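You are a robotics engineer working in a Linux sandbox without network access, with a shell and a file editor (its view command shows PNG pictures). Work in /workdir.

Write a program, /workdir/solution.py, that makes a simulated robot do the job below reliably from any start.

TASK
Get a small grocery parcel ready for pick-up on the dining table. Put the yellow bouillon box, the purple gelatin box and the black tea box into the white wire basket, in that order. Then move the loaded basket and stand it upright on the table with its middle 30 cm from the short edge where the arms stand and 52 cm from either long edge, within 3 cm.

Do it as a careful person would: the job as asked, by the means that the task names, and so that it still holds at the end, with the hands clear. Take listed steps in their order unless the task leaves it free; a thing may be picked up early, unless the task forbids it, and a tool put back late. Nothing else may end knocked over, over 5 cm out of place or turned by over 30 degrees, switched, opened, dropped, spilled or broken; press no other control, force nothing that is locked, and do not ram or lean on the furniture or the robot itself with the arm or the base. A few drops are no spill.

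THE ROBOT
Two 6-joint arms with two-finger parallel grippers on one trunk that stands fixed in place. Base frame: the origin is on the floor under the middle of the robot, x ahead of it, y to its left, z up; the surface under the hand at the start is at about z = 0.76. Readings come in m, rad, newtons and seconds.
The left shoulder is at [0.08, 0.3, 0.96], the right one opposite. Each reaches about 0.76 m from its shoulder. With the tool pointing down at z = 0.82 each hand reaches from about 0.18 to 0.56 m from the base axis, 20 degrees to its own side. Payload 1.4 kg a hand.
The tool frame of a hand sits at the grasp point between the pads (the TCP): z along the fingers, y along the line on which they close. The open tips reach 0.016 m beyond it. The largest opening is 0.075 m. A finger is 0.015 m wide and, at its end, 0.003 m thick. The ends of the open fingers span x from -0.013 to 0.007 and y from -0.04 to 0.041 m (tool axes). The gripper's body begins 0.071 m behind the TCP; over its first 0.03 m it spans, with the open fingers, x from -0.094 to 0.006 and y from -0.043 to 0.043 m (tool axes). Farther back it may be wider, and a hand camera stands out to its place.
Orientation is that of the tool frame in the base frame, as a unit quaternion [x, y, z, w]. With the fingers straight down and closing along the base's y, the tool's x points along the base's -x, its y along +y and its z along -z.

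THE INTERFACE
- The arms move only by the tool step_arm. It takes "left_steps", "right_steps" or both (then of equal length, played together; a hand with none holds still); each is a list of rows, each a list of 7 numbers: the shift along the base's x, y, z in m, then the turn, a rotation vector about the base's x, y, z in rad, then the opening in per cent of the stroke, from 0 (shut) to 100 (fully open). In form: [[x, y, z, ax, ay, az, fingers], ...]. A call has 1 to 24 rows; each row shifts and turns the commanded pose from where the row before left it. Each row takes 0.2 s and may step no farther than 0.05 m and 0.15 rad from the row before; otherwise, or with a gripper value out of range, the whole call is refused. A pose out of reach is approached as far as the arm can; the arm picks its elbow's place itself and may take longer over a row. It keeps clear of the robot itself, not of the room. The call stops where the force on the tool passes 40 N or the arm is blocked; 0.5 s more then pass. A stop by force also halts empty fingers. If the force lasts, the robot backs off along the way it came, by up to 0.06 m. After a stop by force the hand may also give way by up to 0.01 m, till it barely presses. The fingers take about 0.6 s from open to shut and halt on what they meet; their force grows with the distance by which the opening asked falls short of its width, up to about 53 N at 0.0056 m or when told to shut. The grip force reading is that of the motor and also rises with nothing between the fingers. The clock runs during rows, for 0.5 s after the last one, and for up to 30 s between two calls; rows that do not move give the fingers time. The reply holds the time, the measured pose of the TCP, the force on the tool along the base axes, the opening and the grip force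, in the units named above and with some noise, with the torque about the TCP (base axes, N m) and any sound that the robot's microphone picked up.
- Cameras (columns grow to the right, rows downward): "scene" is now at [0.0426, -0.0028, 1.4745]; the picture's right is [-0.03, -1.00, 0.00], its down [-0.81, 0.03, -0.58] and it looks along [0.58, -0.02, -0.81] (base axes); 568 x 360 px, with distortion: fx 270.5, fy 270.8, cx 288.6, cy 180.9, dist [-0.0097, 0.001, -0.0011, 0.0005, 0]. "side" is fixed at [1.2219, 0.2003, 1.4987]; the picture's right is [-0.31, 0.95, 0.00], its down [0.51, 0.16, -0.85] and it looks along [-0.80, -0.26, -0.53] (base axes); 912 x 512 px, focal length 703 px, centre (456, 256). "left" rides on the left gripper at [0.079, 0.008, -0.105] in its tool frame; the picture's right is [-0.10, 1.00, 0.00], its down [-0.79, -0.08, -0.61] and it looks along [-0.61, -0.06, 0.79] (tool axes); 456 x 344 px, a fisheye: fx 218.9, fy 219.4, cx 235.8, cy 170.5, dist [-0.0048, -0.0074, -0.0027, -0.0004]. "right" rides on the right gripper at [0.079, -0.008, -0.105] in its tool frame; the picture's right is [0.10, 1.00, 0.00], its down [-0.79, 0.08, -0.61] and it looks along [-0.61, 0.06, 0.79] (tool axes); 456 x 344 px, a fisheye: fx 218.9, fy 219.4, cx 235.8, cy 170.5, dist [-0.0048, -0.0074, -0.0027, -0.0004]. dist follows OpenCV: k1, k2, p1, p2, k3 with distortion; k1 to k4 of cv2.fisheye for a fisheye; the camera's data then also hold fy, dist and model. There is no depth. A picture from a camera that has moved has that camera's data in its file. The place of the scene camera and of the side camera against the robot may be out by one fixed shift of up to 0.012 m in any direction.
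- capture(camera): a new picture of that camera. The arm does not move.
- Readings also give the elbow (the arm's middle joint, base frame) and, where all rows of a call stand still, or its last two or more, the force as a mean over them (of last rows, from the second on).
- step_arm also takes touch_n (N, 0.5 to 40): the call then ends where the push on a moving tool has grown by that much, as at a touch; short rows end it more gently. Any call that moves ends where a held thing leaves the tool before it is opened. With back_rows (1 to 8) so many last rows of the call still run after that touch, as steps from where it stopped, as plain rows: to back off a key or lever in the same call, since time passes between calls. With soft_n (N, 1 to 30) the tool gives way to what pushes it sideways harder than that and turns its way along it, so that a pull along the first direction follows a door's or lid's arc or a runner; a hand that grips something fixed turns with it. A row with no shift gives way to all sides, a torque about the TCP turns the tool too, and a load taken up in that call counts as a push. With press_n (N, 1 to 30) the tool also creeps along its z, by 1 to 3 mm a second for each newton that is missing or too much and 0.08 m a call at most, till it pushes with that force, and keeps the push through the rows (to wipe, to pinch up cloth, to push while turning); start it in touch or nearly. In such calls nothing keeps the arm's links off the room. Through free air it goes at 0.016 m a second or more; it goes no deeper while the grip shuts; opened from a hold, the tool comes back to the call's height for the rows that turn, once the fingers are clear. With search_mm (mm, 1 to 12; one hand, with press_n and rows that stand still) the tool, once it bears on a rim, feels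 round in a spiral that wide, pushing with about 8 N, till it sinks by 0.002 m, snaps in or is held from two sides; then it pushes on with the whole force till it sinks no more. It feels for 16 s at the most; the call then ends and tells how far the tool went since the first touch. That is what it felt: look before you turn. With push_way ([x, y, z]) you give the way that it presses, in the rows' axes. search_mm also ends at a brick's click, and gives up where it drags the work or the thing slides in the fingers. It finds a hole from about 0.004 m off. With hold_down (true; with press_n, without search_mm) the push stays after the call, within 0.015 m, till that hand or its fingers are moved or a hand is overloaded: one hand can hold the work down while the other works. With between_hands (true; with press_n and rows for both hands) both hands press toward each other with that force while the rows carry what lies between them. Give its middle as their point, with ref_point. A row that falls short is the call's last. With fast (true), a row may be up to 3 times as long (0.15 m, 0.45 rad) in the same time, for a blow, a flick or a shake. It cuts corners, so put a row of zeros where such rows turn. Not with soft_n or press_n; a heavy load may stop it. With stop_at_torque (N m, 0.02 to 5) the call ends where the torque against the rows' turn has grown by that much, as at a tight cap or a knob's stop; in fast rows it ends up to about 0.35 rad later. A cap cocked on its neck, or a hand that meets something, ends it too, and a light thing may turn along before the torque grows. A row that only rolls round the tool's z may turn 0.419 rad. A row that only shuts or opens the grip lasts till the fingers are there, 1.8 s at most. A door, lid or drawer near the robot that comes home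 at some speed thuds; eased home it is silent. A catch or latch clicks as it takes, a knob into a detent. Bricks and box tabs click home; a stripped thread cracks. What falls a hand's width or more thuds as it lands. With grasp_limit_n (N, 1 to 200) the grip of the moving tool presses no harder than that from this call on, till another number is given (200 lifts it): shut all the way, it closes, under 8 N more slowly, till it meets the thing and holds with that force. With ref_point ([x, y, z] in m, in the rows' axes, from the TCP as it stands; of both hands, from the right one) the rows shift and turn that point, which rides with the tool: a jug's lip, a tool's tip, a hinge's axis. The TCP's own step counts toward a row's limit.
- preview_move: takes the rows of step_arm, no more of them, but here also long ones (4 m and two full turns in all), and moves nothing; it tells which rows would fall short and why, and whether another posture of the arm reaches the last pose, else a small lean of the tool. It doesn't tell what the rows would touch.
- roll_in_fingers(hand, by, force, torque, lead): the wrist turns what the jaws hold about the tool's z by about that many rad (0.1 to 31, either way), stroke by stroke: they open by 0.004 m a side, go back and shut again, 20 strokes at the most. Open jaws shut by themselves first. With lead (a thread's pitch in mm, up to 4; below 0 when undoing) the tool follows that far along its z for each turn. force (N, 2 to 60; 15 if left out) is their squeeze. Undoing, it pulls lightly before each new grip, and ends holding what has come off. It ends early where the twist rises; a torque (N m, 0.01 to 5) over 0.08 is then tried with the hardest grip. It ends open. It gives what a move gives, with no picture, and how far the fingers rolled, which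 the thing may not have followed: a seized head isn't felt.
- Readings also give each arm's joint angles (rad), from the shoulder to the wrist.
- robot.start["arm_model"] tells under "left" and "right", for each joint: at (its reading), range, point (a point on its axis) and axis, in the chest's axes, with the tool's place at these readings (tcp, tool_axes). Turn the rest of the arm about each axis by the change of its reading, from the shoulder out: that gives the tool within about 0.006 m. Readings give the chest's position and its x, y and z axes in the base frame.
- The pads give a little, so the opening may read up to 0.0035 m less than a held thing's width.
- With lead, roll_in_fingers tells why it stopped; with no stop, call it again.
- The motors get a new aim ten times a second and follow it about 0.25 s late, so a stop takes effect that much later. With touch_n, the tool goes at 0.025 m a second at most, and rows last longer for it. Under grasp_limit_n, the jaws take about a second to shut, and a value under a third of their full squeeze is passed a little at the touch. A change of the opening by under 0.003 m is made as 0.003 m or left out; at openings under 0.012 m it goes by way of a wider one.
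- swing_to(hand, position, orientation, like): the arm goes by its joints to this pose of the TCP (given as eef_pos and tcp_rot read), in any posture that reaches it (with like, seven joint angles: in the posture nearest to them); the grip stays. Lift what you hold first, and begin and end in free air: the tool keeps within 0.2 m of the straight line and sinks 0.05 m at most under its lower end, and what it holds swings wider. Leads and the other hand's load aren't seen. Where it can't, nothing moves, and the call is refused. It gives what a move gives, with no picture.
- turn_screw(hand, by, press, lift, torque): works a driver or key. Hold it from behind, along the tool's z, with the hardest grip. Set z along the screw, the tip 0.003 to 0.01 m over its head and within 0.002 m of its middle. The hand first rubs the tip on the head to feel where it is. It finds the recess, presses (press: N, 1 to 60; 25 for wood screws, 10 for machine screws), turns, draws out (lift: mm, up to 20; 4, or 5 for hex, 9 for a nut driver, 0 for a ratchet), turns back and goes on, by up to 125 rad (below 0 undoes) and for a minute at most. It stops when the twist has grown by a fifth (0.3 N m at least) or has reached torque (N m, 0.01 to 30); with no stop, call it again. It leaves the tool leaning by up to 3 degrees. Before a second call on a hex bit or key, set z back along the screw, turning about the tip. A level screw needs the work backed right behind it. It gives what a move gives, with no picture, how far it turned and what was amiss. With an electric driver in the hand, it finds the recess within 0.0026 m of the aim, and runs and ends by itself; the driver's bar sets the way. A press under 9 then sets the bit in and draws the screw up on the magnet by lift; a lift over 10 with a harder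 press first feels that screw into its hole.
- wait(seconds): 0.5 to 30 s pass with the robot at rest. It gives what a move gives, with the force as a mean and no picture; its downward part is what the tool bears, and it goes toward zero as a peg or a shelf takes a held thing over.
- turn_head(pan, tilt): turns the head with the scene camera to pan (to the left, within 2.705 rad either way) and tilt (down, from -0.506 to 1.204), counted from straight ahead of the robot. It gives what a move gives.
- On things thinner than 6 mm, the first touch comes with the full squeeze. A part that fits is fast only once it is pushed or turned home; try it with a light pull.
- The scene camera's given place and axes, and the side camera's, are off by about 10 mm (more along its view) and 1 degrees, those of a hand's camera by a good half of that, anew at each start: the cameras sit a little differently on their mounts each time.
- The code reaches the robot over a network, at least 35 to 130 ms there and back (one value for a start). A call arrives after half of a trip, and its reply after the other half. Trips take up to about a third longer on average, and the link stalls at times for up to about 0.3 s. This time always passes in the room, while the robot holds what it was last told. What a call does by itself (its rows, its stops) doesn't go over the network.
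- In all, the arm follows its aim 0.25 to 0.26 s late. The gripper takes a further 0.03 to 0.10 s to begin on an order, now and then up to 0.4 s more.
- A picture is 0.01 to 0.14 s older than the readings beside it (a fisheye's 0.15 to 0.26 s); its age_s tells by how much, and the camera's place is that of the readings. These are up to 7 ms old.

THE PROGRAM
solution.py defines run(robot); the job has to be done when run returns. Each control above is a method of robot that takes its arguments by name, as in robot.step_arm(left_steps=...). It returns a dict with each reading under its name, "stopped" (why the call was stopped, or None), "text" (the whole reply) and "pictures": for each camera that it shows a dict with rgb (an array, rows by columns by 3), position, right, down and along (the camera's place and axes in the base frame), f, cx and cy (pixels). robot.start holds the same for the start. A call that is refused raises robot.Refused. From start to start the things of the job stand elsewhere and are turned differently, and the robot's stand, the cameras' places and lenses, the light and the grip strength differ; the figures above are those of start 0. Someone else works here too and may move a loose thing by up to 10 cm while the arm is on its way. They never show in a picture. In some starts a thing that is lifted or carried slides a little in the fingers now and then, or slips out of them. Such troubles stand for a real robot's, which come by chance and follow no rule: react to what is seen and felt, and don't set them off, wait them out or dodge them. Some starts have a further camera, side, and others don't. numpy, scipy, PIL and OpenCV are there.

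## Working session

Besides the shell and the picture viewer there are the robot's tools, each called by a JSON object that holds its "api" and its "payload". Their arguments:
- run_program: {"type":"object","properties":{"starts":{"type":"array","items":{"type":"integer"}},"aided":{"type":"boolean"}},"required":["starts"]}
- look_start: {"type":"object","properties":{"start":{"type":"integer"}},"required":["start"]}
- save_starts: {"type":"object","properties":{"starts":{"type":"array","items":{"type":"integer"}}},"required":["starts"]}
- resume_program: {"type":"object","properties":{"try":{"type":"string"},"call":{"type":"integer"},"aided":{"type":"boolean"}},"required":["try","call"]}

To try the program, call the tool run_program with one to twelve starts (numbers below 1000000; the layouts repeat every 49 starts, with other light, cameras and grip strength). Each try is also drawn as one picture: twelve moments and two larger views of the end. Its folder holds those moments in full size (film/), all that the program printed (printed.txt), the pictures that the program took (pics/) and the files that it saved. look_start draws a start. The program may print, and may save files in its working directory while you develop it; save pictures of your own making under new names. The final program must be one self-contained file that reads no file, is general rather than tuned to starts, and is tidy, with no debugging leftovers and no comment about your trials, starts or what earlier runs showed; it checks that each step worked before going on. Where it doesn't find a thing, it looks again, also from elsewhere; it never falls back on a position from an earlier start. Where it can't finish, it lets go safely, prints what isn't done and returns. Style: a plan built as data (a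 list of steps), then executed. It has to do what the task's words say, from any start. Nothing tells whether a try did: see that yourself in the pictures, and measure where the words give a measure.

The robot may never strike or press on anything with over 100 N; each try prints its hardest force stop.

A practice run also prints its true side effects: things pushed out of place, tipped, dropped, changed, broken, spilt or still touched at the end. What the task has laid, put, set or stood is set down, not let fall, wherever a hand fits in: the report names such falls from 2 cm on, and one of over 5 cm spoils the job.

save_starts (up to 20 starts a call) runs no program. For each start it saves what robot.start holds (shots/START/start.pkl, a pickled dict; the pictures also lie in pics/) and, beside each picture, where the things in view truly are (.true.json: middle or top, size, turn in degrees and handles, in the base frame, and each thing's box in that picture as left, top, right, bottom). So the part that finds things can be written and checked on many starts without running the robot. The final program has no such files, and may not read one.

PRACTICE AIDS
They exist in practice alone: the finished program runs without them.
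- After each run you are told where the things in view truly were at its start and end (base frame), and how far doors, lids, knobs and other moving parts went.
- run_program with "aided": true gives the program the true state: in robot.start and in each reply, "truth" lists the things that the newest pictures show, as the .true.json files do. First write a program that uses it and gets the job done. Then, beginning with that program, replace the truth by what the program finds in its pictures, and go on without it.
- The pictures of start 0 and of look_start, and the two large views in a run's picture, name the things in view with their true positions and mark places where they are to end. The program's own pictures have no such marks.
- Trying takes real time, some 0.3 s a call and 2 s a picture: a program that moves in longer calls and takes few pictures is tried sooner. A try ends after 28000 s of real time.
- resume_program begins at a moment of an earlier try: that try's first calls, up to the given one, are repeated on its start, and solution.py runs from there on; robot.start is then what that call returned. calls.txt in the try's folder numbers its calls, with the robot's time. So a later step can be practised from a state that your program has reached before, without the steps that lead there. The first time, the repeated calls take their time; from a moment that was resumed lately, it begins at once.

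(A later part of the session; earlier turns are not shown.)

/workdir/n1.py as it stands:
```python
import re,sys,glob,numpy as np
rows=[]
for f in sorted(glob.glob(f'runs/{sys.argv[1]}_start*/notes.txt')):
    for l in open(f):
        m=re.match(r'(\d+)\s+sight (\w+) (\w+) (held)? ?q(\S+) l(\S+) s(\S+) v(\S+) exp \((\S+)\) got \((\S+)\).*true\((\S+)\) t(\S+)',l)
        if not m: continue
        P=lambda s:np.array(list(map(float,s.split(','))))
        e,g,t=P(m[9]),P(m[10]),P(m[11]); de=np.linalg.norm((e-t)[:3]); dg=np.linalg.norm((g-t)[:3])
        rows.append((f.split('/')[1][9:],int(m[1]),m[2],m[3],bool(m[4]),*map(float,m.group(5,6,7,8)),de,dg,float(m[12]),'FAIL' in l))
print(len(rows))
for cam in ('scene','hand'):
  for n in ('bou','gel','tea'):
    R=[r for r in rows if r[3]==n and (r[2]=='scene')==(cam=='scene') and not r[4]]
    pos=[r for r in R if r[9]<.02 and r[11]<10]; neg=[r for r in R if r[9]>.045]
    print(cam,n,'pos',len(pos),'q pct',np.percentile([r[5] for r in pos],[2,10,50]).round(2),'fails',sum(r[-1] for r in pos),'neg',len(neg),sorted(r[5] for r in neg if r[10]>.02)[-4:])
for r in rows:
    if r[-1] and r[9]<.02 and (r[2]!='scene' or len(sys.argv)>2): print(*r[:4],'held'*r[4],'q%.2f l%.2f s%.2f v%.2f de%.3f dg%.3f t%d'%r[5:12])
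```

```bash
cd /workdir && for s in 6 7 9 14 41 24 13 35; do echo "== $s"; grep -E "DRAG|TRANSFER|CARRY|TROUBLE|PUT|SLID" runs/017_start$s/notes.txt | cut -c1-190; done
```

```text
== 6
68 TRANSFER bou right c8.5 tilt 50 askew [15. -0. 13.] (0.486,-0.313,0.802,-89)
96 SLID
96 NEWPUT [0.24135053] (0.486,-0.313,0.802,-89) (0.488,-0.313,0.802,-86)
97 TROUBLE stopped in row 6 (right hand): the held thing left the tool; the commanded pose is now the measured one
109 TRANSFER gel right c4.6 tilt 12 askew [0. 0. 0.] (0.493,-0.262,0.803,99)
135 SLID
135 NEWPUT [0.0278216] (0.494,-0.261,0.803,99) (0.493,-0.261,0.803,99)
147 PUT (0.493,-0.261,0.803,99)
154 CARRY (0.515,-0.208,0.760,0) (0.508,-0.019,0.760,3) [0.0, 0.1]
196 DRAG tea right c-8.8 (0.681,-0.377,0.797,105) (0.584,-0.386,0.797,139) tip [ 18.  -4. -13.] tilt 52 roll -0.45
230 TRANSFER tea right c1.4 tilt 31 askew [-0.  0. -0.] (0.510,0.053,0.803,-111)
263 PUT (0.510,0.053,0.803,-111)
267 CARRY (0.510,-0.020,0.760,2) (0.689,-0.014,0.760,2) [0.2, 0.5]
== 7
53 TRANSFER bou left c5.6 tilt 17 askew [0. 0. 0.] (0.515,0.067,0.802,-135)
90 PUT (0.515,0.067,0.802,-135)
98 TRANSFER gel right c5.2 tilt 55 askew [-2. -0.  2.] (0.443,0.006,0.803,122)
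130 PUT (0.443,0.006,0.803,122)
138 CARRY (0.483,-0.048,0.760,-0) (0.520,0.069,0.760,4) [0.1, 0.1]
177 DRAG tea right c-8.6 (0.740,-0.204,0.797,73) (0.660,-0.205,0.797,45) tip [16.  3. -8.] tilt 62 roll 0.28
208 TRANSFER tea right c3.4 tilt 56 askew [0. 0. 0.] (0.541,0.029,0.803,57)
241 PUT (0.541,0.029,0.803,57)
247 CARRY (0.518,0.067,0.760,4) (0.693,-0.073,0.760,4) [0.2, 0.4]
== 9
53 TRANSFER bou left c7.2 tilt 12 askew [0. 0. 0.] (0.467,0.235,0.802,-50)
68 SLID
68 NEWPUT [1.0846691] (0.466,0.237,0.802,-49) (0.464,0.234,0.802,-65)
78 SLID
78 NEWPUT [1.46851197] (0.468,0.238,0.802,-50) (0.459,0.231,0.802,-73)
94 PUT (0.459,0.231,0.802,-73)
102 TRANSFER gel right c5.7 tilt 49 askew [ 5. -0. -6.] (0.523,0.164,0.803,59)
134 PUT (0.523,0.164,0.803,59)
142 CARRY (0.498,0.127,0.760,0) (0.472,0.204,0.760,-3) [0.1, 0.0]
183 DRAG tea right c-7.0 (0.710,-0.037,0.797,112) (0.632,-0.113,0.797,79) tip [10.  4. -3.] tilt 61 roll -1.59
219 DRAG tea right c-7.4 (0.646,-0.092,0.797,79) (0.536,-0.111,0.797,43) tip [ 17.   8. -11.] tilt 55 roll 0.70
251 TRANSFER tea right c2.3 detour tilt 14 askew [0. 0. 0.] (0.463,-0.075,0.797,-32)
276 SLID
276 NEWPUT [33.12406474] (0.463,-0.076,0.797,-32) (0.475,-0.089,0.797,22)
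289 PUT (0.475,-0.089,0.797,22)
293 TRANSFER tea left c1.4 tilt 50 askew [0. 0. 0.] (0.482,0.109,0.803,-64)
335 PUT (0.482,0.109,0.803,-64)
340 CARRY (0.473,0.200,0.760,-3) (0.642,-0.021,0.760,-3) [0.1, 0.1]
== 14
52 TRANSFER bou right c5.2 tilt 44 askew [0. 0. 0.] (0.455,-0.059,0.802,90)
92 PUT (0.455,-0.059,0.802,90)
98 TRANSFER gel right c4.3 tilt 25 askew [0. 0. 0.] (0.459,-0.278,0.803,-56)
134 PUT (0.459,-0.278,0.803,-56)
142 CARRY (0.427,-0.169,0.760,0) (0.458,0.004,0.760,1) [0.0, 0.1]
178 DRAG tea right c-11.2 (0.687,-0.417,0.797,84) (0.585,-0.399,0.797,118) tip [ 16.   1. -11.] tilt 56 roll -0.00
209 TRANSFER tea right c1.1 tilt 18 askew [ 0. -0.  0.] (0.435,0.036,0.803,-74)
243 PUT (0.435,0.036,0.803,-74)
248 CARRY (0.457,0.004,0.760,0) (0.642,-0.034,0.760,0) [0.1, 0.1]
== 41
53 TRANSFER bou right c6.4 tilt 45 askew [0. 0. 0.] (0.611,-0.151,0.802,58)
88 SLID
88 NEWPUT [0.05482545] (0.612,-0.150,0.802,58) (0.613,-0.150,0.802,58)
100 PUT (0.613,-0.150,0.802,58)
107 TRANSFER gel right c5.2 tilt 41 askew [ 0. -0.  0.] (0.561,-0.099,0.803,83)
140 PUT (0.561,-0.099,0.803,83)
146 CARRY (0.581,-0.200,0.760,0) (0.503,-0.016,0.760,0) [0.1, 0.1]
190 DRAG tea right c-10.0 (0.743,-0.399,0.797,95) (0.640,-0.405,0.797,122) tip [17. -1. -7.] tilt 55 roll -1.49
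222 TRANSFER tea right c2.2 tilt 54 askew [-0.  0.  0.] (0.513,-0.101,0.803,117)
258 PUT (0.513,-0.101,0.803,117)
263 CARRY (0.503,-0.017,0.760,0) (0.693,-0.018,0.760,0) [0.2, 0.2]
== 24
52 TRANSFER bou right c6.1 tilt 54 askew [ 0. -0.  0.] (0.415,-0.296,0.802,-77)
92 PUT (0.415,-0.296,0.802,-77)
99 TRANSFER gel right c5.2 tilt 13 askew [-12.  -0.  -3.] (0.468,-0.220,0.803,-48)
138 PUT (0.468,-0.220,0.803,-48)
144 TRANSFER tea right c3.6 detour tilt 63 askew [0. 0. 0.] (0.593,-0.457,0.797,-2)
181 PUT (0.593,-0.457,0.797,-2)
185 TRANSFER tea right c0.6 tilt 29 askew [ 0. -0.  0.] (0.425,-0.088,0.803,90)
195 TROUBLE things are not seen where they were
200 TRANSFER tea right c0.6 tilt 25 askew [0. 0. 0.] (0.442,-0.090,0.803,93)
236 PUT (0.442,-0.090,0.803,93)
240 CARRY (0.433,-0.184,0.760,0) (0.644,-0.019,0.760,0) [0.1, 0.2]
== 13
55 TRANSFER bou left c5.8 tilt 29 askew [0. 0. 0.] (0.514,0.038,0.802,-133)
73 TROUBLE stopped in row 2 (left hand): the held thing left the tool; the commanded pose is now the measured one
82 TRANSFER bou left c6.3 tilt 12 askew [ 0. -0.  0.] (0.435,0.147,0.802,-66)
106 SLID
106 NEWPUT [0.42996135] (0.436,0.147,0.802,-66) (0.435,0.148,0.802,-74)
112 SLID
112 NEWPUT [0.17704156] (0.434,0.148,0.802,-66) (0.436,0.147,0.802,-65)
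125 PUT (0.436,0.147,0.802,-65)
132 TRANSFER gel right c6.0 tilt 43 askew [0. 0. 0.] (0.512,0.090,0.803,67)
166 PUT (0.512,0.090,0.803,67)
174 DRAG tea right c-8.4 (0.655,-0.372,0.797,103) (0.557,-0.366,0.797,138) tip [ 18.  -3. -12.] tilt 51 roll -0.59
204 TRANSFER tea right c0.8 tilt 25 askew [ 0. -0.  0.] (0.469,-0.036,0.803,112)
225 SLID
225 NEWPUT [0.80745673] (0.469,-0.036,0.803,112) (0.468,-0.033,0.803,111)
242 PUT (0.468,-0.033,0.803,111)
247 CARRY (0.480,0.043,0.760,-0) (0.694,0.027,0.760,-0) [0.4, 0.3]
== 35
56 TRANSFER bou right c6.1 tilt 15 askew [-14.  -0.  -4.] (0.464,-0.198,0.802,121)
75 SLID
75 NEWPUT [0.92343294] (0.466,-0.197,0.802,121) (0.474,-0.199,0.802,111)
89 PUT (0.474,-0.199,0.802,111)
96 TRANSFER gel right c5.1 tilt 28 askew [ 0. -0.  0.] (0.535,-0.291,0.803,-94)
132 PUT (0.535,-0.291,0.803,-94)
137 CARRY (0.508,-0.182,0.760,-0) (0.464,-0.007,0.760,-5) [0.0, 0.1]
175 TRANSFER tea right c6.0 detour tilt 61 askew [ 0.  0. -0.] (0.499,-0.391,0.797,168)
182 TROUBLE the way is out of reach
187 TRANSFER tea right c6.1 tilt 62 askew [-0. -0. -0.] (0.485,0.077,0.803,-79)
197 TROUBLE the way is out of reach
202 TRANSFER tea right c4.6 tilt 61 askew [ 0. -0.  0.] (0.473,0.082,0.803,-82)
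210 TROUBLE the way is out of reach
215 TRANSFER tea right c2.7 tilt 57 askew [0. 0. 0.] (0.482,0.082,0.803,-88)
225 TROUBLE the way is out of reach
230 TRANSFER tea right c4.7 tilt 61 askew [ 0.  0. -0.] (0.476,0.080,0.803,-80)
239 TROUBLE things are not seen where they were
244 DRAG tea right c-10.1 (0.615,-0.469,0.797,86) (0.505,-0.412,0.797,113) tip [ 18.  -0. -13.] tilt 52 roll -0.08
252 TROUBLE things are not seen where they were
259 DRAG tea right c-9.4 (0.599,-0.467,0.797,85) (0.479,-0.417,0.797,101) tip [ 18.   2. -12.] tilt 46 roll 0.82
268 TROUBLE things are not seen where they were
275 DRAG tea right c-9.7 (0.608,-0.471,0.797,86) (0.506,-0.416,0.797,109) tip [ 18.  -9. -13.] tilt 49 roll 0.74
307 TRANSFER tea right c0.8 tilt 32 askew [ 0.  0. -0.] (0.475,0.067,0.803,-76)
339 PUT (0.475,0.067,0.803,-76)
345 CARRY (0.464,-0.010,0.760,-5) (0.644,-0.026,0.760,-5) [0.2, 0.1]
```

```bash
cd /workdir && cat src/f_rig.py src/g_world.py && cat spy.py
```

```text
# ---------------------------------------------------------------------------- moving

PARKED = np.array([-0.5, -0.35, 1.85, 1.3, np.pi / 2, 0.0])
FRICTION = np.radians([0.17, 0.42, 0.42, 0.33, 0.33, 0.28])
MAX_SAG = np.radians(1.3)
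MAX_ROWS, GENTLE = 24, 0.008


class Trouble(Exception):
    """Something did not go as planned."""


def longest_step(hand, postures):
    """The longest step between these postures, in m; a joint's turn counts as a path 0.25 m off its axis."""
    tools = forward(hand, postures)[0]
    return max(*map(stride, tools, tools[1:]), 0.25 * np.abs(np.diff(postures, axis=0)).max())


def eased(postures, span):
    """The postures after the first as a running mean, so that the arm starts and stops without swaying."""
    padded = np.pad(postures, ((span - 1, span), (0, 0)), "edge")[1:]
    return np.lib.stride_tricks.sliding_window_view(padded, span, 0).mean(-1)


class Rig:
    """The robot with its latest readings. It commands a little beyond its aim, for friction and sag."""

    def __init__(self, robot):
        self.robot, self.reading = robot, robot.start
        self.calibration = Calibration()
        self.arms = {hand: Arm(hand, self.calibration) for hand in SIDE}
        self.opening, self.halted = dict.fromkeys(SIDE, MAX_GAP), set()
        self.command, self.aim, self.sent, self.lead, self.sag = {}, {}, {}, {}, {}
        self.start_afresh(SIDE)

    def start_afresh(self, hands):
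        """Take note that the commanded poses are the measured ones."""
        for hand in hands:
            turn = Rotation.from_quat(self.reading[f"{hand}_tcp_rot"]).as_rotvec()
            self.command[hand] = pose(self.reading[f"{hand}_eef_pos"], turn)
            self.aim[hand] = self.sent[hand] = self.joints(hand)
            self.lead[hand] = self.sag[hand] = np.zeros(6)

    def regain_command(self, hand):
        """A stop leaves the commanded pose only roughly known; an absolute move in free air makes it exact."""
        self.halted.discard(hand)
        self.start_afresh([hand])
        self.reading = self.robot.swing_to(hand=hand, position=list(self.reading[f"{hand}_eef_pos"]),
                                           orientation=list(self.reading[f"{hand}_tcp_rot"]))

    def joints(self, hand):
        return np.delete(self.reading[f"{hand}_joint angles"], 2)

    def tool(self, hand):
        return self.arms[hand].tool(self.joints(hand))

    def aimed_tool(self, hand):
        return self.arms[hand].tool(self.aim[hand])

    def gap(self, hand):
        return self.reading[f"{hand}_finger_gap"]

    def miss(self, hand):
        """How far the hand is from where it is meant to be."""
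        return norm((self.tool(hand) - self.aimed_tool(hand))[:3, 3])

    def row(self, hand, joints):
        self.lead[hand] = np.clip(self.lead[hand] + 1.5 * (joints - self.sent[hand]), -FRICTION, FRICTION)
        before, self.sent[hand] = self.command[hand], joints
        self.command[hand] = forward(hand, joints + self.lead[hand])[0]
        return [*difference(before, self.command[hand]).tolist(), float(100 * self.opening[hand] / MAX_GAP)]

    def follow(self, paths, **options):
        """Take the hands through postures, one a row, and raise Trouble if the robot stops short."""
        tracks = {hand: np.vstack([self.sent[hand], path + self.sag[hand]]) for hand, path in paths.items()}
        span = min(int(max(longest_step(*item) for item in tracks.items()) / GENTLE) + 1, 8)
        count = len(next(iter(paths.values())))
        for part in np.array_split(np.arange(count), (count - 1) // (MAX_ROWS - span) + 1):
            rows = {f"{hand}_steps": [self.row(hand, joints) for joints in eased(track[part[0]:part[-1] + 2], span)]
                    for hand, track in tracks.items()}
            self.reading = self.robot.step_arm(**rows, **options)
            if self.reading["stopped"]:
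                self.halted.update(paths)
                self.start_afresh(paths)
                raise Trouble(self.reading["stopped"])
        self.aim.update({hand: path[-1] for hand, path in paths.items()})

    def travel(self, hand, waypoints, pace=0.03):
        """Go straight in joint space to one waypoint after another, at no more than this many m a row."""
        self.sag[hand] = np.zeros(6)
        for end in waypoints:
            count = 10 * longest_step(hand, np.linspace(self.aim[hand], end, 11)) / pace
            self.follow({hand: np.linspace(self.aim[hand], end, int(count) + 2)[1:]})

    def trace(self, tools):
        """Take the hands through true tool poses, one a row."""
        paths = {hand: self.arms[hand].joints(poses) for hand, poses in tools.items()}
        if not all(within_limits(path, 0.0).all() for path in paths.values()):
            raise Trouble("the way is out of reach")
        self.follow(paths)

    def glide(self, tools, pace=0.01):
        """Take each hand straight to its true pose."""
        starts = {hand: self.aimed_tool(hand) for hand in tools}
        count = int(max(stride(starts[hand], tools[hand]) for hand in tools) / pace) + 2
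        self.trace({hand: between(starts[hand], tools[hand], count)[1:] for hand in tools})

    def trim(self, hands, tolerance=0.0015):
        """Make up for what is left of sag and friction."""
        for gain in (0.75, 0.6, 0.4):
            if max(map(self.miss, hands)) < tolerance:
                return
            for hand in hands:
                sag = self.sag[hand] + gain * (self.aim[hand] - self.joints(hand))
                self.sag[hand] = np.clip(sag, -MAX_SAG, MAX_SAG)
            self.follow({hand: self.aim[hand][None] for hand in hands})

    def fingers(self, hands, opening, **options):
        self.opening.update(dict.fromkeys(hands, opening))
        self.follow({hand: self.aim[hand][None] for hand in hands}, **options)

    def lower(self, hands, most):
        """Go on down in small steps until what the hands hold bears, so that they no longer follow."""
        def lags():
            return np.array([(self.tool(hand) - self.aimed_tool(hand))[2, 3] for hand in hands])

        free = lags()
        for _ in range(int(most / 0.007)):
            self.glide({hand: shifted(self.aimed_tool(hand), -0.007 * UP) for hand in hands}, 0.004)
            if (lags() - free).min() > 0.005:
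                return
        raise Trouble("nothing bears what is being set down")

    def picture(self, camera):
        """A new view, blocked where the arms are in it."""
        picture = self.robot.capture(camera=camera)["pictures"][camera]
        view = View(camera, picture, self.joints(camera) if camera in SIDE else None)
        view.pose = self.calibration.camera(view)
        return view.behind([body for hand, arm in self.arms.items()
                            for body in arm.bodies(self.joints(hand), self.gap(hand))[:3 if hand == camera else None]])


# ---------------------------------------------------------------------------- what is where

# How a box can rest: upright, upside down, flat or on end. Each turns its carton's axes into a block's.
STANCES = pose(turn=np.pi / 2 * np.array([(0, 0, 0), (2, 0, 0), (1, 0, 0), (0, 1, 0)]))
SEEN, CLEARLY_SEEN = 0.17, 0.3
# How uncertain a box's pose is before a look, in its own axes.
ROUGHLY = np.array([0.01, 0.01, 0, 0, 0, 0.12])
CLOSELY = np.array([0.006, 0.006, 0, 0, 0, 0.035])
IN_HAND = np.array([0.012, 0.001, 0.012, 0.01, 0.12, 0.01])


@dataclass
class Box(Block):
    """One of the grocery boxes as a block with x along its length and z up, when it rests."""
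    stance: np.ndarray


def resting_box(name, stance, basket, x, y, yaw):
    """A box, or many, resting on the table or on the basket's floor."""
    size = np.abs(stance[:3, :3]) @ CARTONS[name].size
    frames = flat_pose(x, y, yaw, TABLE_Z + size[2] / 2)
    inside = beyond_wall(basket, frames[..., None, :3, 3]) < 0
    return Box(shifted(frames, inside * BASKET_FLOOR * UP), size, stance)


class World:
    """What the pictures have shown: the table, the basket, the boxes in it and the boxes elsewhere."""

    def __init__(self, rig):
        self.rig, self.calibration = rig, rig.calibration
        self.table, self.loose, self.packed, self.handled = np.eye(4), {}, {}, set()

    @property
    def basket(self):
        return self.calibration.basket()

    @property
    def boxes(self):
        return self.loose | {name: replace(box, pose=self.basket @ box.pose) for name, box in self.packed.items()}

    def space(self, *without):
        return Space(self.table, self.basket, [box for name, box in self.boxes.items() if name not in without])

    def forget(self, name):
        self.loose.pop(name, None)
        self.packed.pop(name, None)

    def note(self, name, box):
        self.forget(name)
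        if beyond_wall(self.basket, box.middle[None])[0] < 0:
            self.packed[name] = replace(box, pose=inv(self.basket) @ box.pose)
        else:
            self.loose[name] = box

    def look(self, camera):
        """Take a picture and follow the basket in it. The view, and whether it showed the basket."""
        view = self.rig.picture(camera)
        self.calibration.loosen_basket(0.001, 0.003)
        clear = view.behind([box.corners() for box in self.boxes.values()])
        seen = self.calibration.track(clear) or camera == "scene" and self.calibration.relocate(clear)
        view.pose = self.calibration.camera(view)
        return view.behind(rods=wire_rods(self.basket)), seen

    def finder(self, view, name):
        others = [box.corners() for other, box in self.boxes.items() if other != name]
        return BoxFinder(view.behind(others), CARTONS[name])

    def in_sight(self, view, name):
        """Whether a view should show a box, if it is where it is believed to be."""
        box = self.boxes[name]
        return self.finder(view, name).shows(box.pose @ box.stance) > 0.6

    def sight(self, view, name, box, sigma):
        """The pose of a box that is expected about there, or None if the view does not show it there."""
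        turned = np.abs(box.stance[:3, :3].T)
        sighting = self.finder(view, name).track(box.pose @ box.stance, np.r_[turned @ sigma[:3], turned @ sigma[3:]])
        return view.pose @ sighting.pose @ inv(box.stance) if merit(sighting) > SEEN else None

    def rest(self, name, stance, frame):
        self.note(name, resting_box(name, stance, self.basket, frame[0, 3], frame[1, 3], yaw_of(frame)))

    def confirm(self, view, name, sigma=ROUGHLY):
        """Whether a box is seen about where it was. A distant view only corrects what is clearly off."""
        box = self.boxes.get(name)
        found = None if box is None else self.sight(view, name, box, sigma)
        if found is not None and (view.camera in SIDE or stride(box.pose, found) > 0.015):
            self.rest(name, box.stance, found)
        return found is not None

    def resting_places(self, name, stance, yaws):
        """Where a box might rest: on the table, or in the basket once it has been in a hand."""
        places = lattice(np.arange(0.2, 1.0, 0.011), np.arange(-0.7, 0.7, 0.011), [TABLE_Z])
        half_width = (np.abs(stance[:3, :3]) @ CARTONS[name].size)[:2].min() / 2
        beyond = beyond_wall(self.basket, places)
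        free = (np.abs(beyond) if name in self.handled else beyond) > half_width - 0.01
        places = places[free & (self.space().on_table(places) > -0.01)]
        return resting_box(name, stance, self.basket, places[:, :1], places[:, 1:2], yaws).pose.reshape(-1, 4, 4)

    def search(self, view, name):
        """Look for a box anywhere, resting in any way, and note where it seems to be."""
        finder, found = self.finder(view, name), []
        for number, stance in enumerate(STANCES):
            yaws = np.radians(np.arange(0, 180 if number < 2 else 360, 15))
            turned = np.abs(stance[:3, :3].T)
            sighting = finder.search(self.resting_places(name, stance, yaws) @ stance,
                                     np.r_[turned @ ROUGHLY[:3], turned @ ROUGHLY[3:]])
            found.append((merit(sighting) * (0.85 if number else 1), number, view.pose @ sighting.pose @ inv(stance)))
            if found[0][0] > CLEARLY_SEEN:
                break
        sureness, number, frame = max(found)
        if sureness > (CLEARLY_SEEN if name in self.boxes else SEEN):
            self.rest(name, STANCES[number], frame)

import pickle, traceback, time as _t
TRUE=dict(zip(CARTONS,['bouillon box','box of gelatin','box of black tea']))
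class Spy:
    def __init__(s,robot): s.r=robot; s.start=robot.start; s.log=[('start',None,robot.start)]; s.T={t['name']:t for t in robot.start.get('truth',[])}; s.Refused=robot.Refused; s.states={}; s.job=None; s.notes=open('notes.txt','w')
    def __getattr__(s,name):
        def f(**k):
            r=getattr(s.r,name)(**k); s.log.append((name,k,r))
            if name=='capture':
                for t in r.get('truth',[]): s.T[t['name']]=t
                if s.job: s.states[len(s.log)-1]=s.job.rig.calibration.state.copy()
            for l in r['text'].split('\n'):
                if 'heard' in l or 'reach' in l: say('  !',l[:100])
            return r
        return f
SPY=[None]
def log_(*a): print(len(SPY[0].log)-1,*a,file=SPY[0].notes,flush=True)
def say(*a): log_(*a); print(len(SPY[0].log)-1,*a)
def xy(T): return f'({T[0,3]:.3f},{T[1,3]:.3f},{T[2,3]:.3f},{np.degrees(yaw_of(T)):.0f})'
def tr(n): t=SPY[0].T.get(TRUE.get(n,n)); return '' if not t else f"true({t['centre'][0]},{t['centre'][1]},{t['centre'][2]},{t['yaw']:.0f}) t{t.get('tilt',0)}"
def wrapm(cls,name,after=None,before=None):
    old=getattr(cls,name)
    def f(s,*a,**k):
        if before: before(s,*a)
        r=old(s,*a,**k)
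        if after: after(s,r,*a)
        return r
    setattr(cls,name,f)
LAST=[None]
wrapm(BoxFinder,'track',lambda s,r,*a:LAST.__setitem__(0,r))
wrapm(BoxFinder,'search',lambda s,r,*a:log_('    search',s.view.camera,f'q{merit(r):.2f}',xy(s.view.pose@r.pose)))
wrapm(World,'sight',lambda s,r,v,n,b,sg:log_('  sight',v.camera,n[:3],'held' if sg is IN_HAND else '',f'q{merit(LAST[0]):.2f} l{LAST[0].likeness:.2f} s{LAST[0].share:.2f} v{LAST[0].shown:.2f}','exp',xy(b.pose),'got',xy(v.pose@LAST[0].pose),'' if r is None else f'd{1000*b.offset(r):.0f}',tr(n),'FAIL'*(r is None)))
wrapm(World,'search',lambda s,r,v,n:log_('  SEARCH',v.camera,n[:3],xy(s.boxes[n].pose) if n in s.boxes else 'none',np.round(s.boxes[n].size,3) if n in s.boxes else '',tr(n)))
wrapm(World,'look',lambda s,r,c:log_(' look',c,r[1],xy(s.basket),tr('freezer basket')))
wrapm(Calibration,'relocate',lambda s,r,v:log_(' relocate',r,xy(s.basket())))
wrapm(Job,'transfer',None,lambda s,n,w:log_('TRANSFER',n[:3],s.arms[w.arm].hand,f"c{w.cost:.1f}{' detour' if w.detour else ''} tilt {np.degrees(np.arccos(-w.put[2,2])):.0f} askew",np.degrees(twist(inv(w.hold)@w.approach)[3:]).round(),xy(w.spot)))
wrapm(Job,'set_down',lambda s,r,w:s.load or log_('PUT',xy(w.spot)))
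wrapm(Job,'sits_still',lambda s,r:r or log_('SLID'))
wrapm(Job,'drag',None,lambda s,h,n,w:log_('DRAG',n[:3],h,f'c{w.cost:.1f}',xy(w.boxes[0]),xy(w.boxes[-1]),'tip',(1000*place(inv(w.edge)@w.hook,FINGERTIP[None])[0]).round(),f'tilt {np.degrees(np.arccos(-w.tools[0][2,2])):.0f} roll {s.rig.arms[h].joints(w.hook)[5]:.2f}'))
wrapm(Job,'carry',None,lambda s,t,g:log_('CARRY',xy(s.world.basket),xy(t),[round(float(x.cost),1) for x in g.values()]))
wrapm(Job,'recover',None,lambda s:log_('TROUBLE',_sys.exc_info()[1]))
wrapm(Rig,'fingers',lambda s,r,h,o:log_('   fingers',[(x[0],s.gap(x),round(1000*float(s.miss(x)),1)) for x in h]))
wrapm(Rig,'lower',lambda s,r,h,m:log_('   lowered',[round(1000*float((s.tool(x)-s.aimed_tool(x))[2,3]),1) for x in h]),lambda s,h,m:log_('   lower',[round(1000*float((s.tool(x)-s.aimed_tool(x))[2,3]),1) for x in h]))
wrapm(Job,'__init__',lambda s,r,robot:setattr(robot,'job',s))
_new_puts=new_puts
def new_puts(*a):
    r=_new_puts(*a); log_('NEWPUT',r.cost[:1],xy(a[3]),xy(r.spot[0]) if len(r) else ''); return r
_plain=run
def run(robot):
    spy=SPY[0]=Spy(robot)
    try: _plain(spy)
    except BaseException: traceback.print_exc(); log_('CRASH',traceback.format_exc()); raise
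    finally:
        w=spy.job.world; say('table',xy(w.table),'basket',xy(w.basket),'packed',[n[:3] for n in w.packed],f'cpu {_t.process_time():.0f}')
        pickle.dump((spy.log,spy.job.rig.calibration.state),open('log.pkl','wb')); pickle.dump(spy.states,open('states.pkl','wb'))
```

```bash
cd /workdir && awk '$1>=160 && $1<=282' runs/017_start35/notes.txt | grep -E "tea|TROUBLE" | cut -c1-200; python3 n1.py 017 2>&1 | tail -40 | cut -c1-220
```

```text
173   sight scene tea  q0.36 l0.98 s0.37 v1.00 exp (0.600,-0.473,0.797,86) got (0.597,-0.469,0.795,85) d8 true(0.597,-0.467,0.797,86) t0 
175   sight right tea  q0.39 l0.66 s0.59 v1.00 exp (0.600,-0.473,0.797,86) got (0.599,-0.470,0.793,86) d6 true(0.597,-0.467,0.797,86) t0 
175 TRANSFER tea right c6.0 detour tilt 61 askew [ 0.  0. -0.] (0.499,-0.391,0.797,168)
179   sight right tea  q0.47 l0.66 s0.71 v1.00 exp (0.599,-0.470,0.797,86) got (0.598,-0.473,0.794,85) d5 true(0.597,-0.467,0.797,86) t0 
182   sight right tea  q0.96 l0.98 s0.98 v0.78 exp (0.598,-0.473,0.797,85) got (0.610,-0.473,0.798,85) d13 true(0.597,-0.467,0.797,86) t0 
182 TROUBLE the way is out of reach
185   sight scene tea  q0.40 l0.94 s0.43 v1.00 exp (0.610,-0.473,0.797,85) got (0.598,-0.467,0.798,85) d15 true(0.597,-0.467,0.797,86) t0 
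187   sight right tea  q0.33 l0.70 s0.47 v1.00 exp (0.610,-0.473,0.797,85) got (0.598,-0.468,0.795,85) d14 true(0.597,-0.467,0.797,86) t0 
187 TRANSFER tea right c6.1 tilt 62 askew [-0. -0. -0.] (0.485,0.077,0.803,-79)
191   sight right tea  q0.30 l0.60 s0.50 v1.00 exp (0.598,-0.468,0.797,85) got (0.602,-0.473,0.792,86) d8 true(0.597,-0.467,0.797,86) t0 
197   sight right tea  q1.01 l1.01 s1.00 v0.72 exp (0.602,-0.473,0.797,86) got (0.611,-0.471,0.797,86) d10 true(0.597,-0.467,0.797,86) t0 
197 TROUBLE the way is out of reach
200   sight scene tea  q0.39 l0.93 s0.41 v1.00 exp (0.611,-0.471,0.797,86) got (0.598,-0.466,0.798,85) d15 true(0.597,-0.467,0.797,86) t0 
202   sight right tea  q0.40 l0.72 s0.56 v1.00 exp (0.611,-0.471,0.797,86) got (0.599,-0.470,0.793,86) d13 true(0.597,-0.467,0.797,86) t0 
202 TRANSFER tea right c4.6 tilt 61 askew [ 0. -0.  0.] (0.473,0.082,0.803,-82)
206   sight right tea  q0.34 l0.72 s0.47 v1.00 exp (0.599,-0.470,0.797,86) got (0.598,-0.469,0.795,86) d4 true(0.597,-0.467,0.797,86) t0 
210   sight right tea  q0.99 l1.01 s0.98 v0.77 exp (0.598,-0.469,0.797,86) got (0.613,-0.472,0.797,85) d17 true(0.597,-0.467,0.797,86) t0 
210 TROUBLE the way is out of reach
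213   sight scene tea  q0.43 l0.95 s0.46 v1.00 exp (0.613,-0.472,0.797,85) got (0.595,-0.470,0.796,85) d19 true(0.597,-0.467,0.797,86) t0 
215   sight right tea  q0.29 l0.58 s0.50 v1.00 exp (0.595,-0.470,0.797,85) got (0.600,-0.470,0.794,87) d8 true(0.597,-0.467,0.797,86) t0 
215 TRANSFER tea right c2.7 tilt 57 askew [0. 0. 0.] (0.482,0.082,0.803,-88)
219   sight right tea  q0.46 l0.65 s0.71 v1.00 exp (0.600,-0.470,0.797,87) got (0.600,-0.474,0.795,85) d6 true(0.597,-0.467,0.797,86) t0 
225   sight right tea  q0.89 l1.01 s0.88 v0.82 exp (0.600,-0.474,0.797,85) got (0.610,-0.473,0.798,86) d10 true(0.597,-0.467,0.797,86) t0 
225 TROUBLE the way is out of reach
228   sight scene tea  q0.36 l0.92 s0.39 v1.00 exp (0.610,-0.473,0.797,86) got (0.598,-0.467,0.798,85) d15 true(0.597,-0.467,0.797,86) t0 
230   sight right tea  q0.35 l0.68 s0.52 v1.00 exp (0.610,-0.473,0.797,86) got (0.598,-0.468,0.795,86) d13 true(0.597,-0.467,0.797,86) t0 
230 TRANSFER tea right c4.7 tilt 61 askew [ 0.  0. -0.] (0.476,0.080,0.803,-80)
234   sight right tea  q0.31 l0.61 s0.50 v1.00 exp (0.598,-0.468,0.797,86) got (0.600,-0.474,0.791,86) d9 true(0.597,-0.467,0.797,86) t0 
239   sight right tea  q1.01 l1.01 s1.00 v0.79 exp (0.600,-0.474,0.797,86) got (0.612,-0.471,0.799,85) d14 true(0.597,-0.468,0.797,86) t0 
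239 TROUBLE things are not seen where they were
242   sight scene tea  q0.40 l0.92 s0.43 v1.00 exp (0.612,-0.471,0.797,85) got (0.598,-0.467,0.798,85) d16 true(0.597,-0.468,0.797,86) t0 
244   sight right tea  q0.52 l0.94 s0.56 v1.00 exp (0.612,-0.471,0.797,85) got (0.615,-0.469,0.803,86) d8 true(0.597,-0.468,0.797,86) t0 
244 DRAG tea right c-10.1 (0.615,-0.469,0.797,86) (0.505,-0.412,0.797,113) tip [ 18.  -0. -13.] tilt 52 roll -0.08
248   sight right tea  q0.61 l0.94 s0.64 v1.00 exp (0.615,-0.469,0.797,86) got (0.603,-0.467,0.794,86) d14 true(0.597,-0.468,0.797,86) t0 
252   sight right tea  q0.07 l0.12 s0.55 v0.52 exp (0.603,-0.467,0.797,86) got (0.599,-0.470,0.797,86)  true(0.597,-0.468,0.797,86) t0 FAIL
252 TROUBLE things are not seen where they were
257   sight scene tea  q0.40 l0.92 s0.44 v1.00 exp (0.603,-0.467,0.797,86) got (0.598,-0.467,0.799,85) d8 true(0.597,-0.468,0.797,86) t0 
259   sight right tea  q0.46 l0.80 s0.57 v1.00 exp (0.603,-0.467,0.797,86) got (0.599,-0.467,0.795,85) d6 true(0.597,-0.468,0.797,86) t0 
259 DRAG tea right c-9.4 (0.599,-0.467,0.797,85) (0.479,-0.417,0.797,101) tip [ 18.   2. -12.] tilt 46 roll 0.82
263   sight right tea  q0.41 l0.78 s0.53 v1.00 exp (0.599,-0.467,0.797,85) got (0.599,-0.471,0.794,85) d6 true(0.597,-0.468,0.797,86) t0 
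268   sight right tea  q0.13 l0.27 s0.49 v1.00 exp (0.599,-0.471,0.797,85) got (0.599,-0.475,0.793,85)  true(0.597,-0.468,0.797,86) t0 FAIL
268 TROUBLE things are not seen where they were
273   sight scene tea  q0.38 l0.92 s0.41 v1.00 exp (0.599,-0.471,0.797,85) got (0.598,-0.467,0.798,85) d5 true(0.597,-0.468,0.797,86) t0 
275   sight right tea  q0.32 l0.58 s0.55 v1.00 exp (0.599,-0.471,0.797,85) got (0.608,-0.471,0.802,86) d12 true(0.597,-0.468,0.797,86) t0 
275 DRAG tea right c-9.7 (0.608,-0.471,0.797,86) (0.506,-0.416,0.797,109) tip [ 18.  -9. -13.] tilt 49 roll 0.74
279   sight right tea  q0.30 l0.57 s0.52 v1.00 exp (0.608,-0.471,0.797,86) got (0.603,-0.470,0.797,86) d5 true(0.597,-0.468,0.797,86) t0 
586
scene bou pos 72 q pct [0.29 0.31 0.35] fails 0 neg 1 [-0.23]
scene gel pos 81 q pct [0.29 0.32 0.43] fails 0 neg 0 []
scene tea pos 80 q pct [0.21 0.24 0.38] fails 0 neg 1 [0.22]
hand bou pos 38 q pct [0.3  0.34 0.44] fails 0 neg 0 []
hand gel pos 40 q pct [0.34 0.38 0.54] fails 0 neg 0 []
hand tea pos 153 q pct [0.22 0.28 0.47] fails 2 neg 2 [0.01, 0.01]
35 252 right tea  q0.07 l0.12 s0.55 v0.52 de0.006 dg0.003 t0
35 268 right tea  q0.13 l0.27 s0.49 v1.00 de0.004 dg0.008 t0
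41 75 right bou held q-0.02 l-0.03 s0.82 v1.00 de0.004 dg0.008 t1
41 77 right bou held q0.03 l0.03 s0.85 v1.00 de0.003 dg0.009 t2
41 82 right bou held q0.08 l0.10 s0.82 v1.00 de0.008 dg0.004 t13
```

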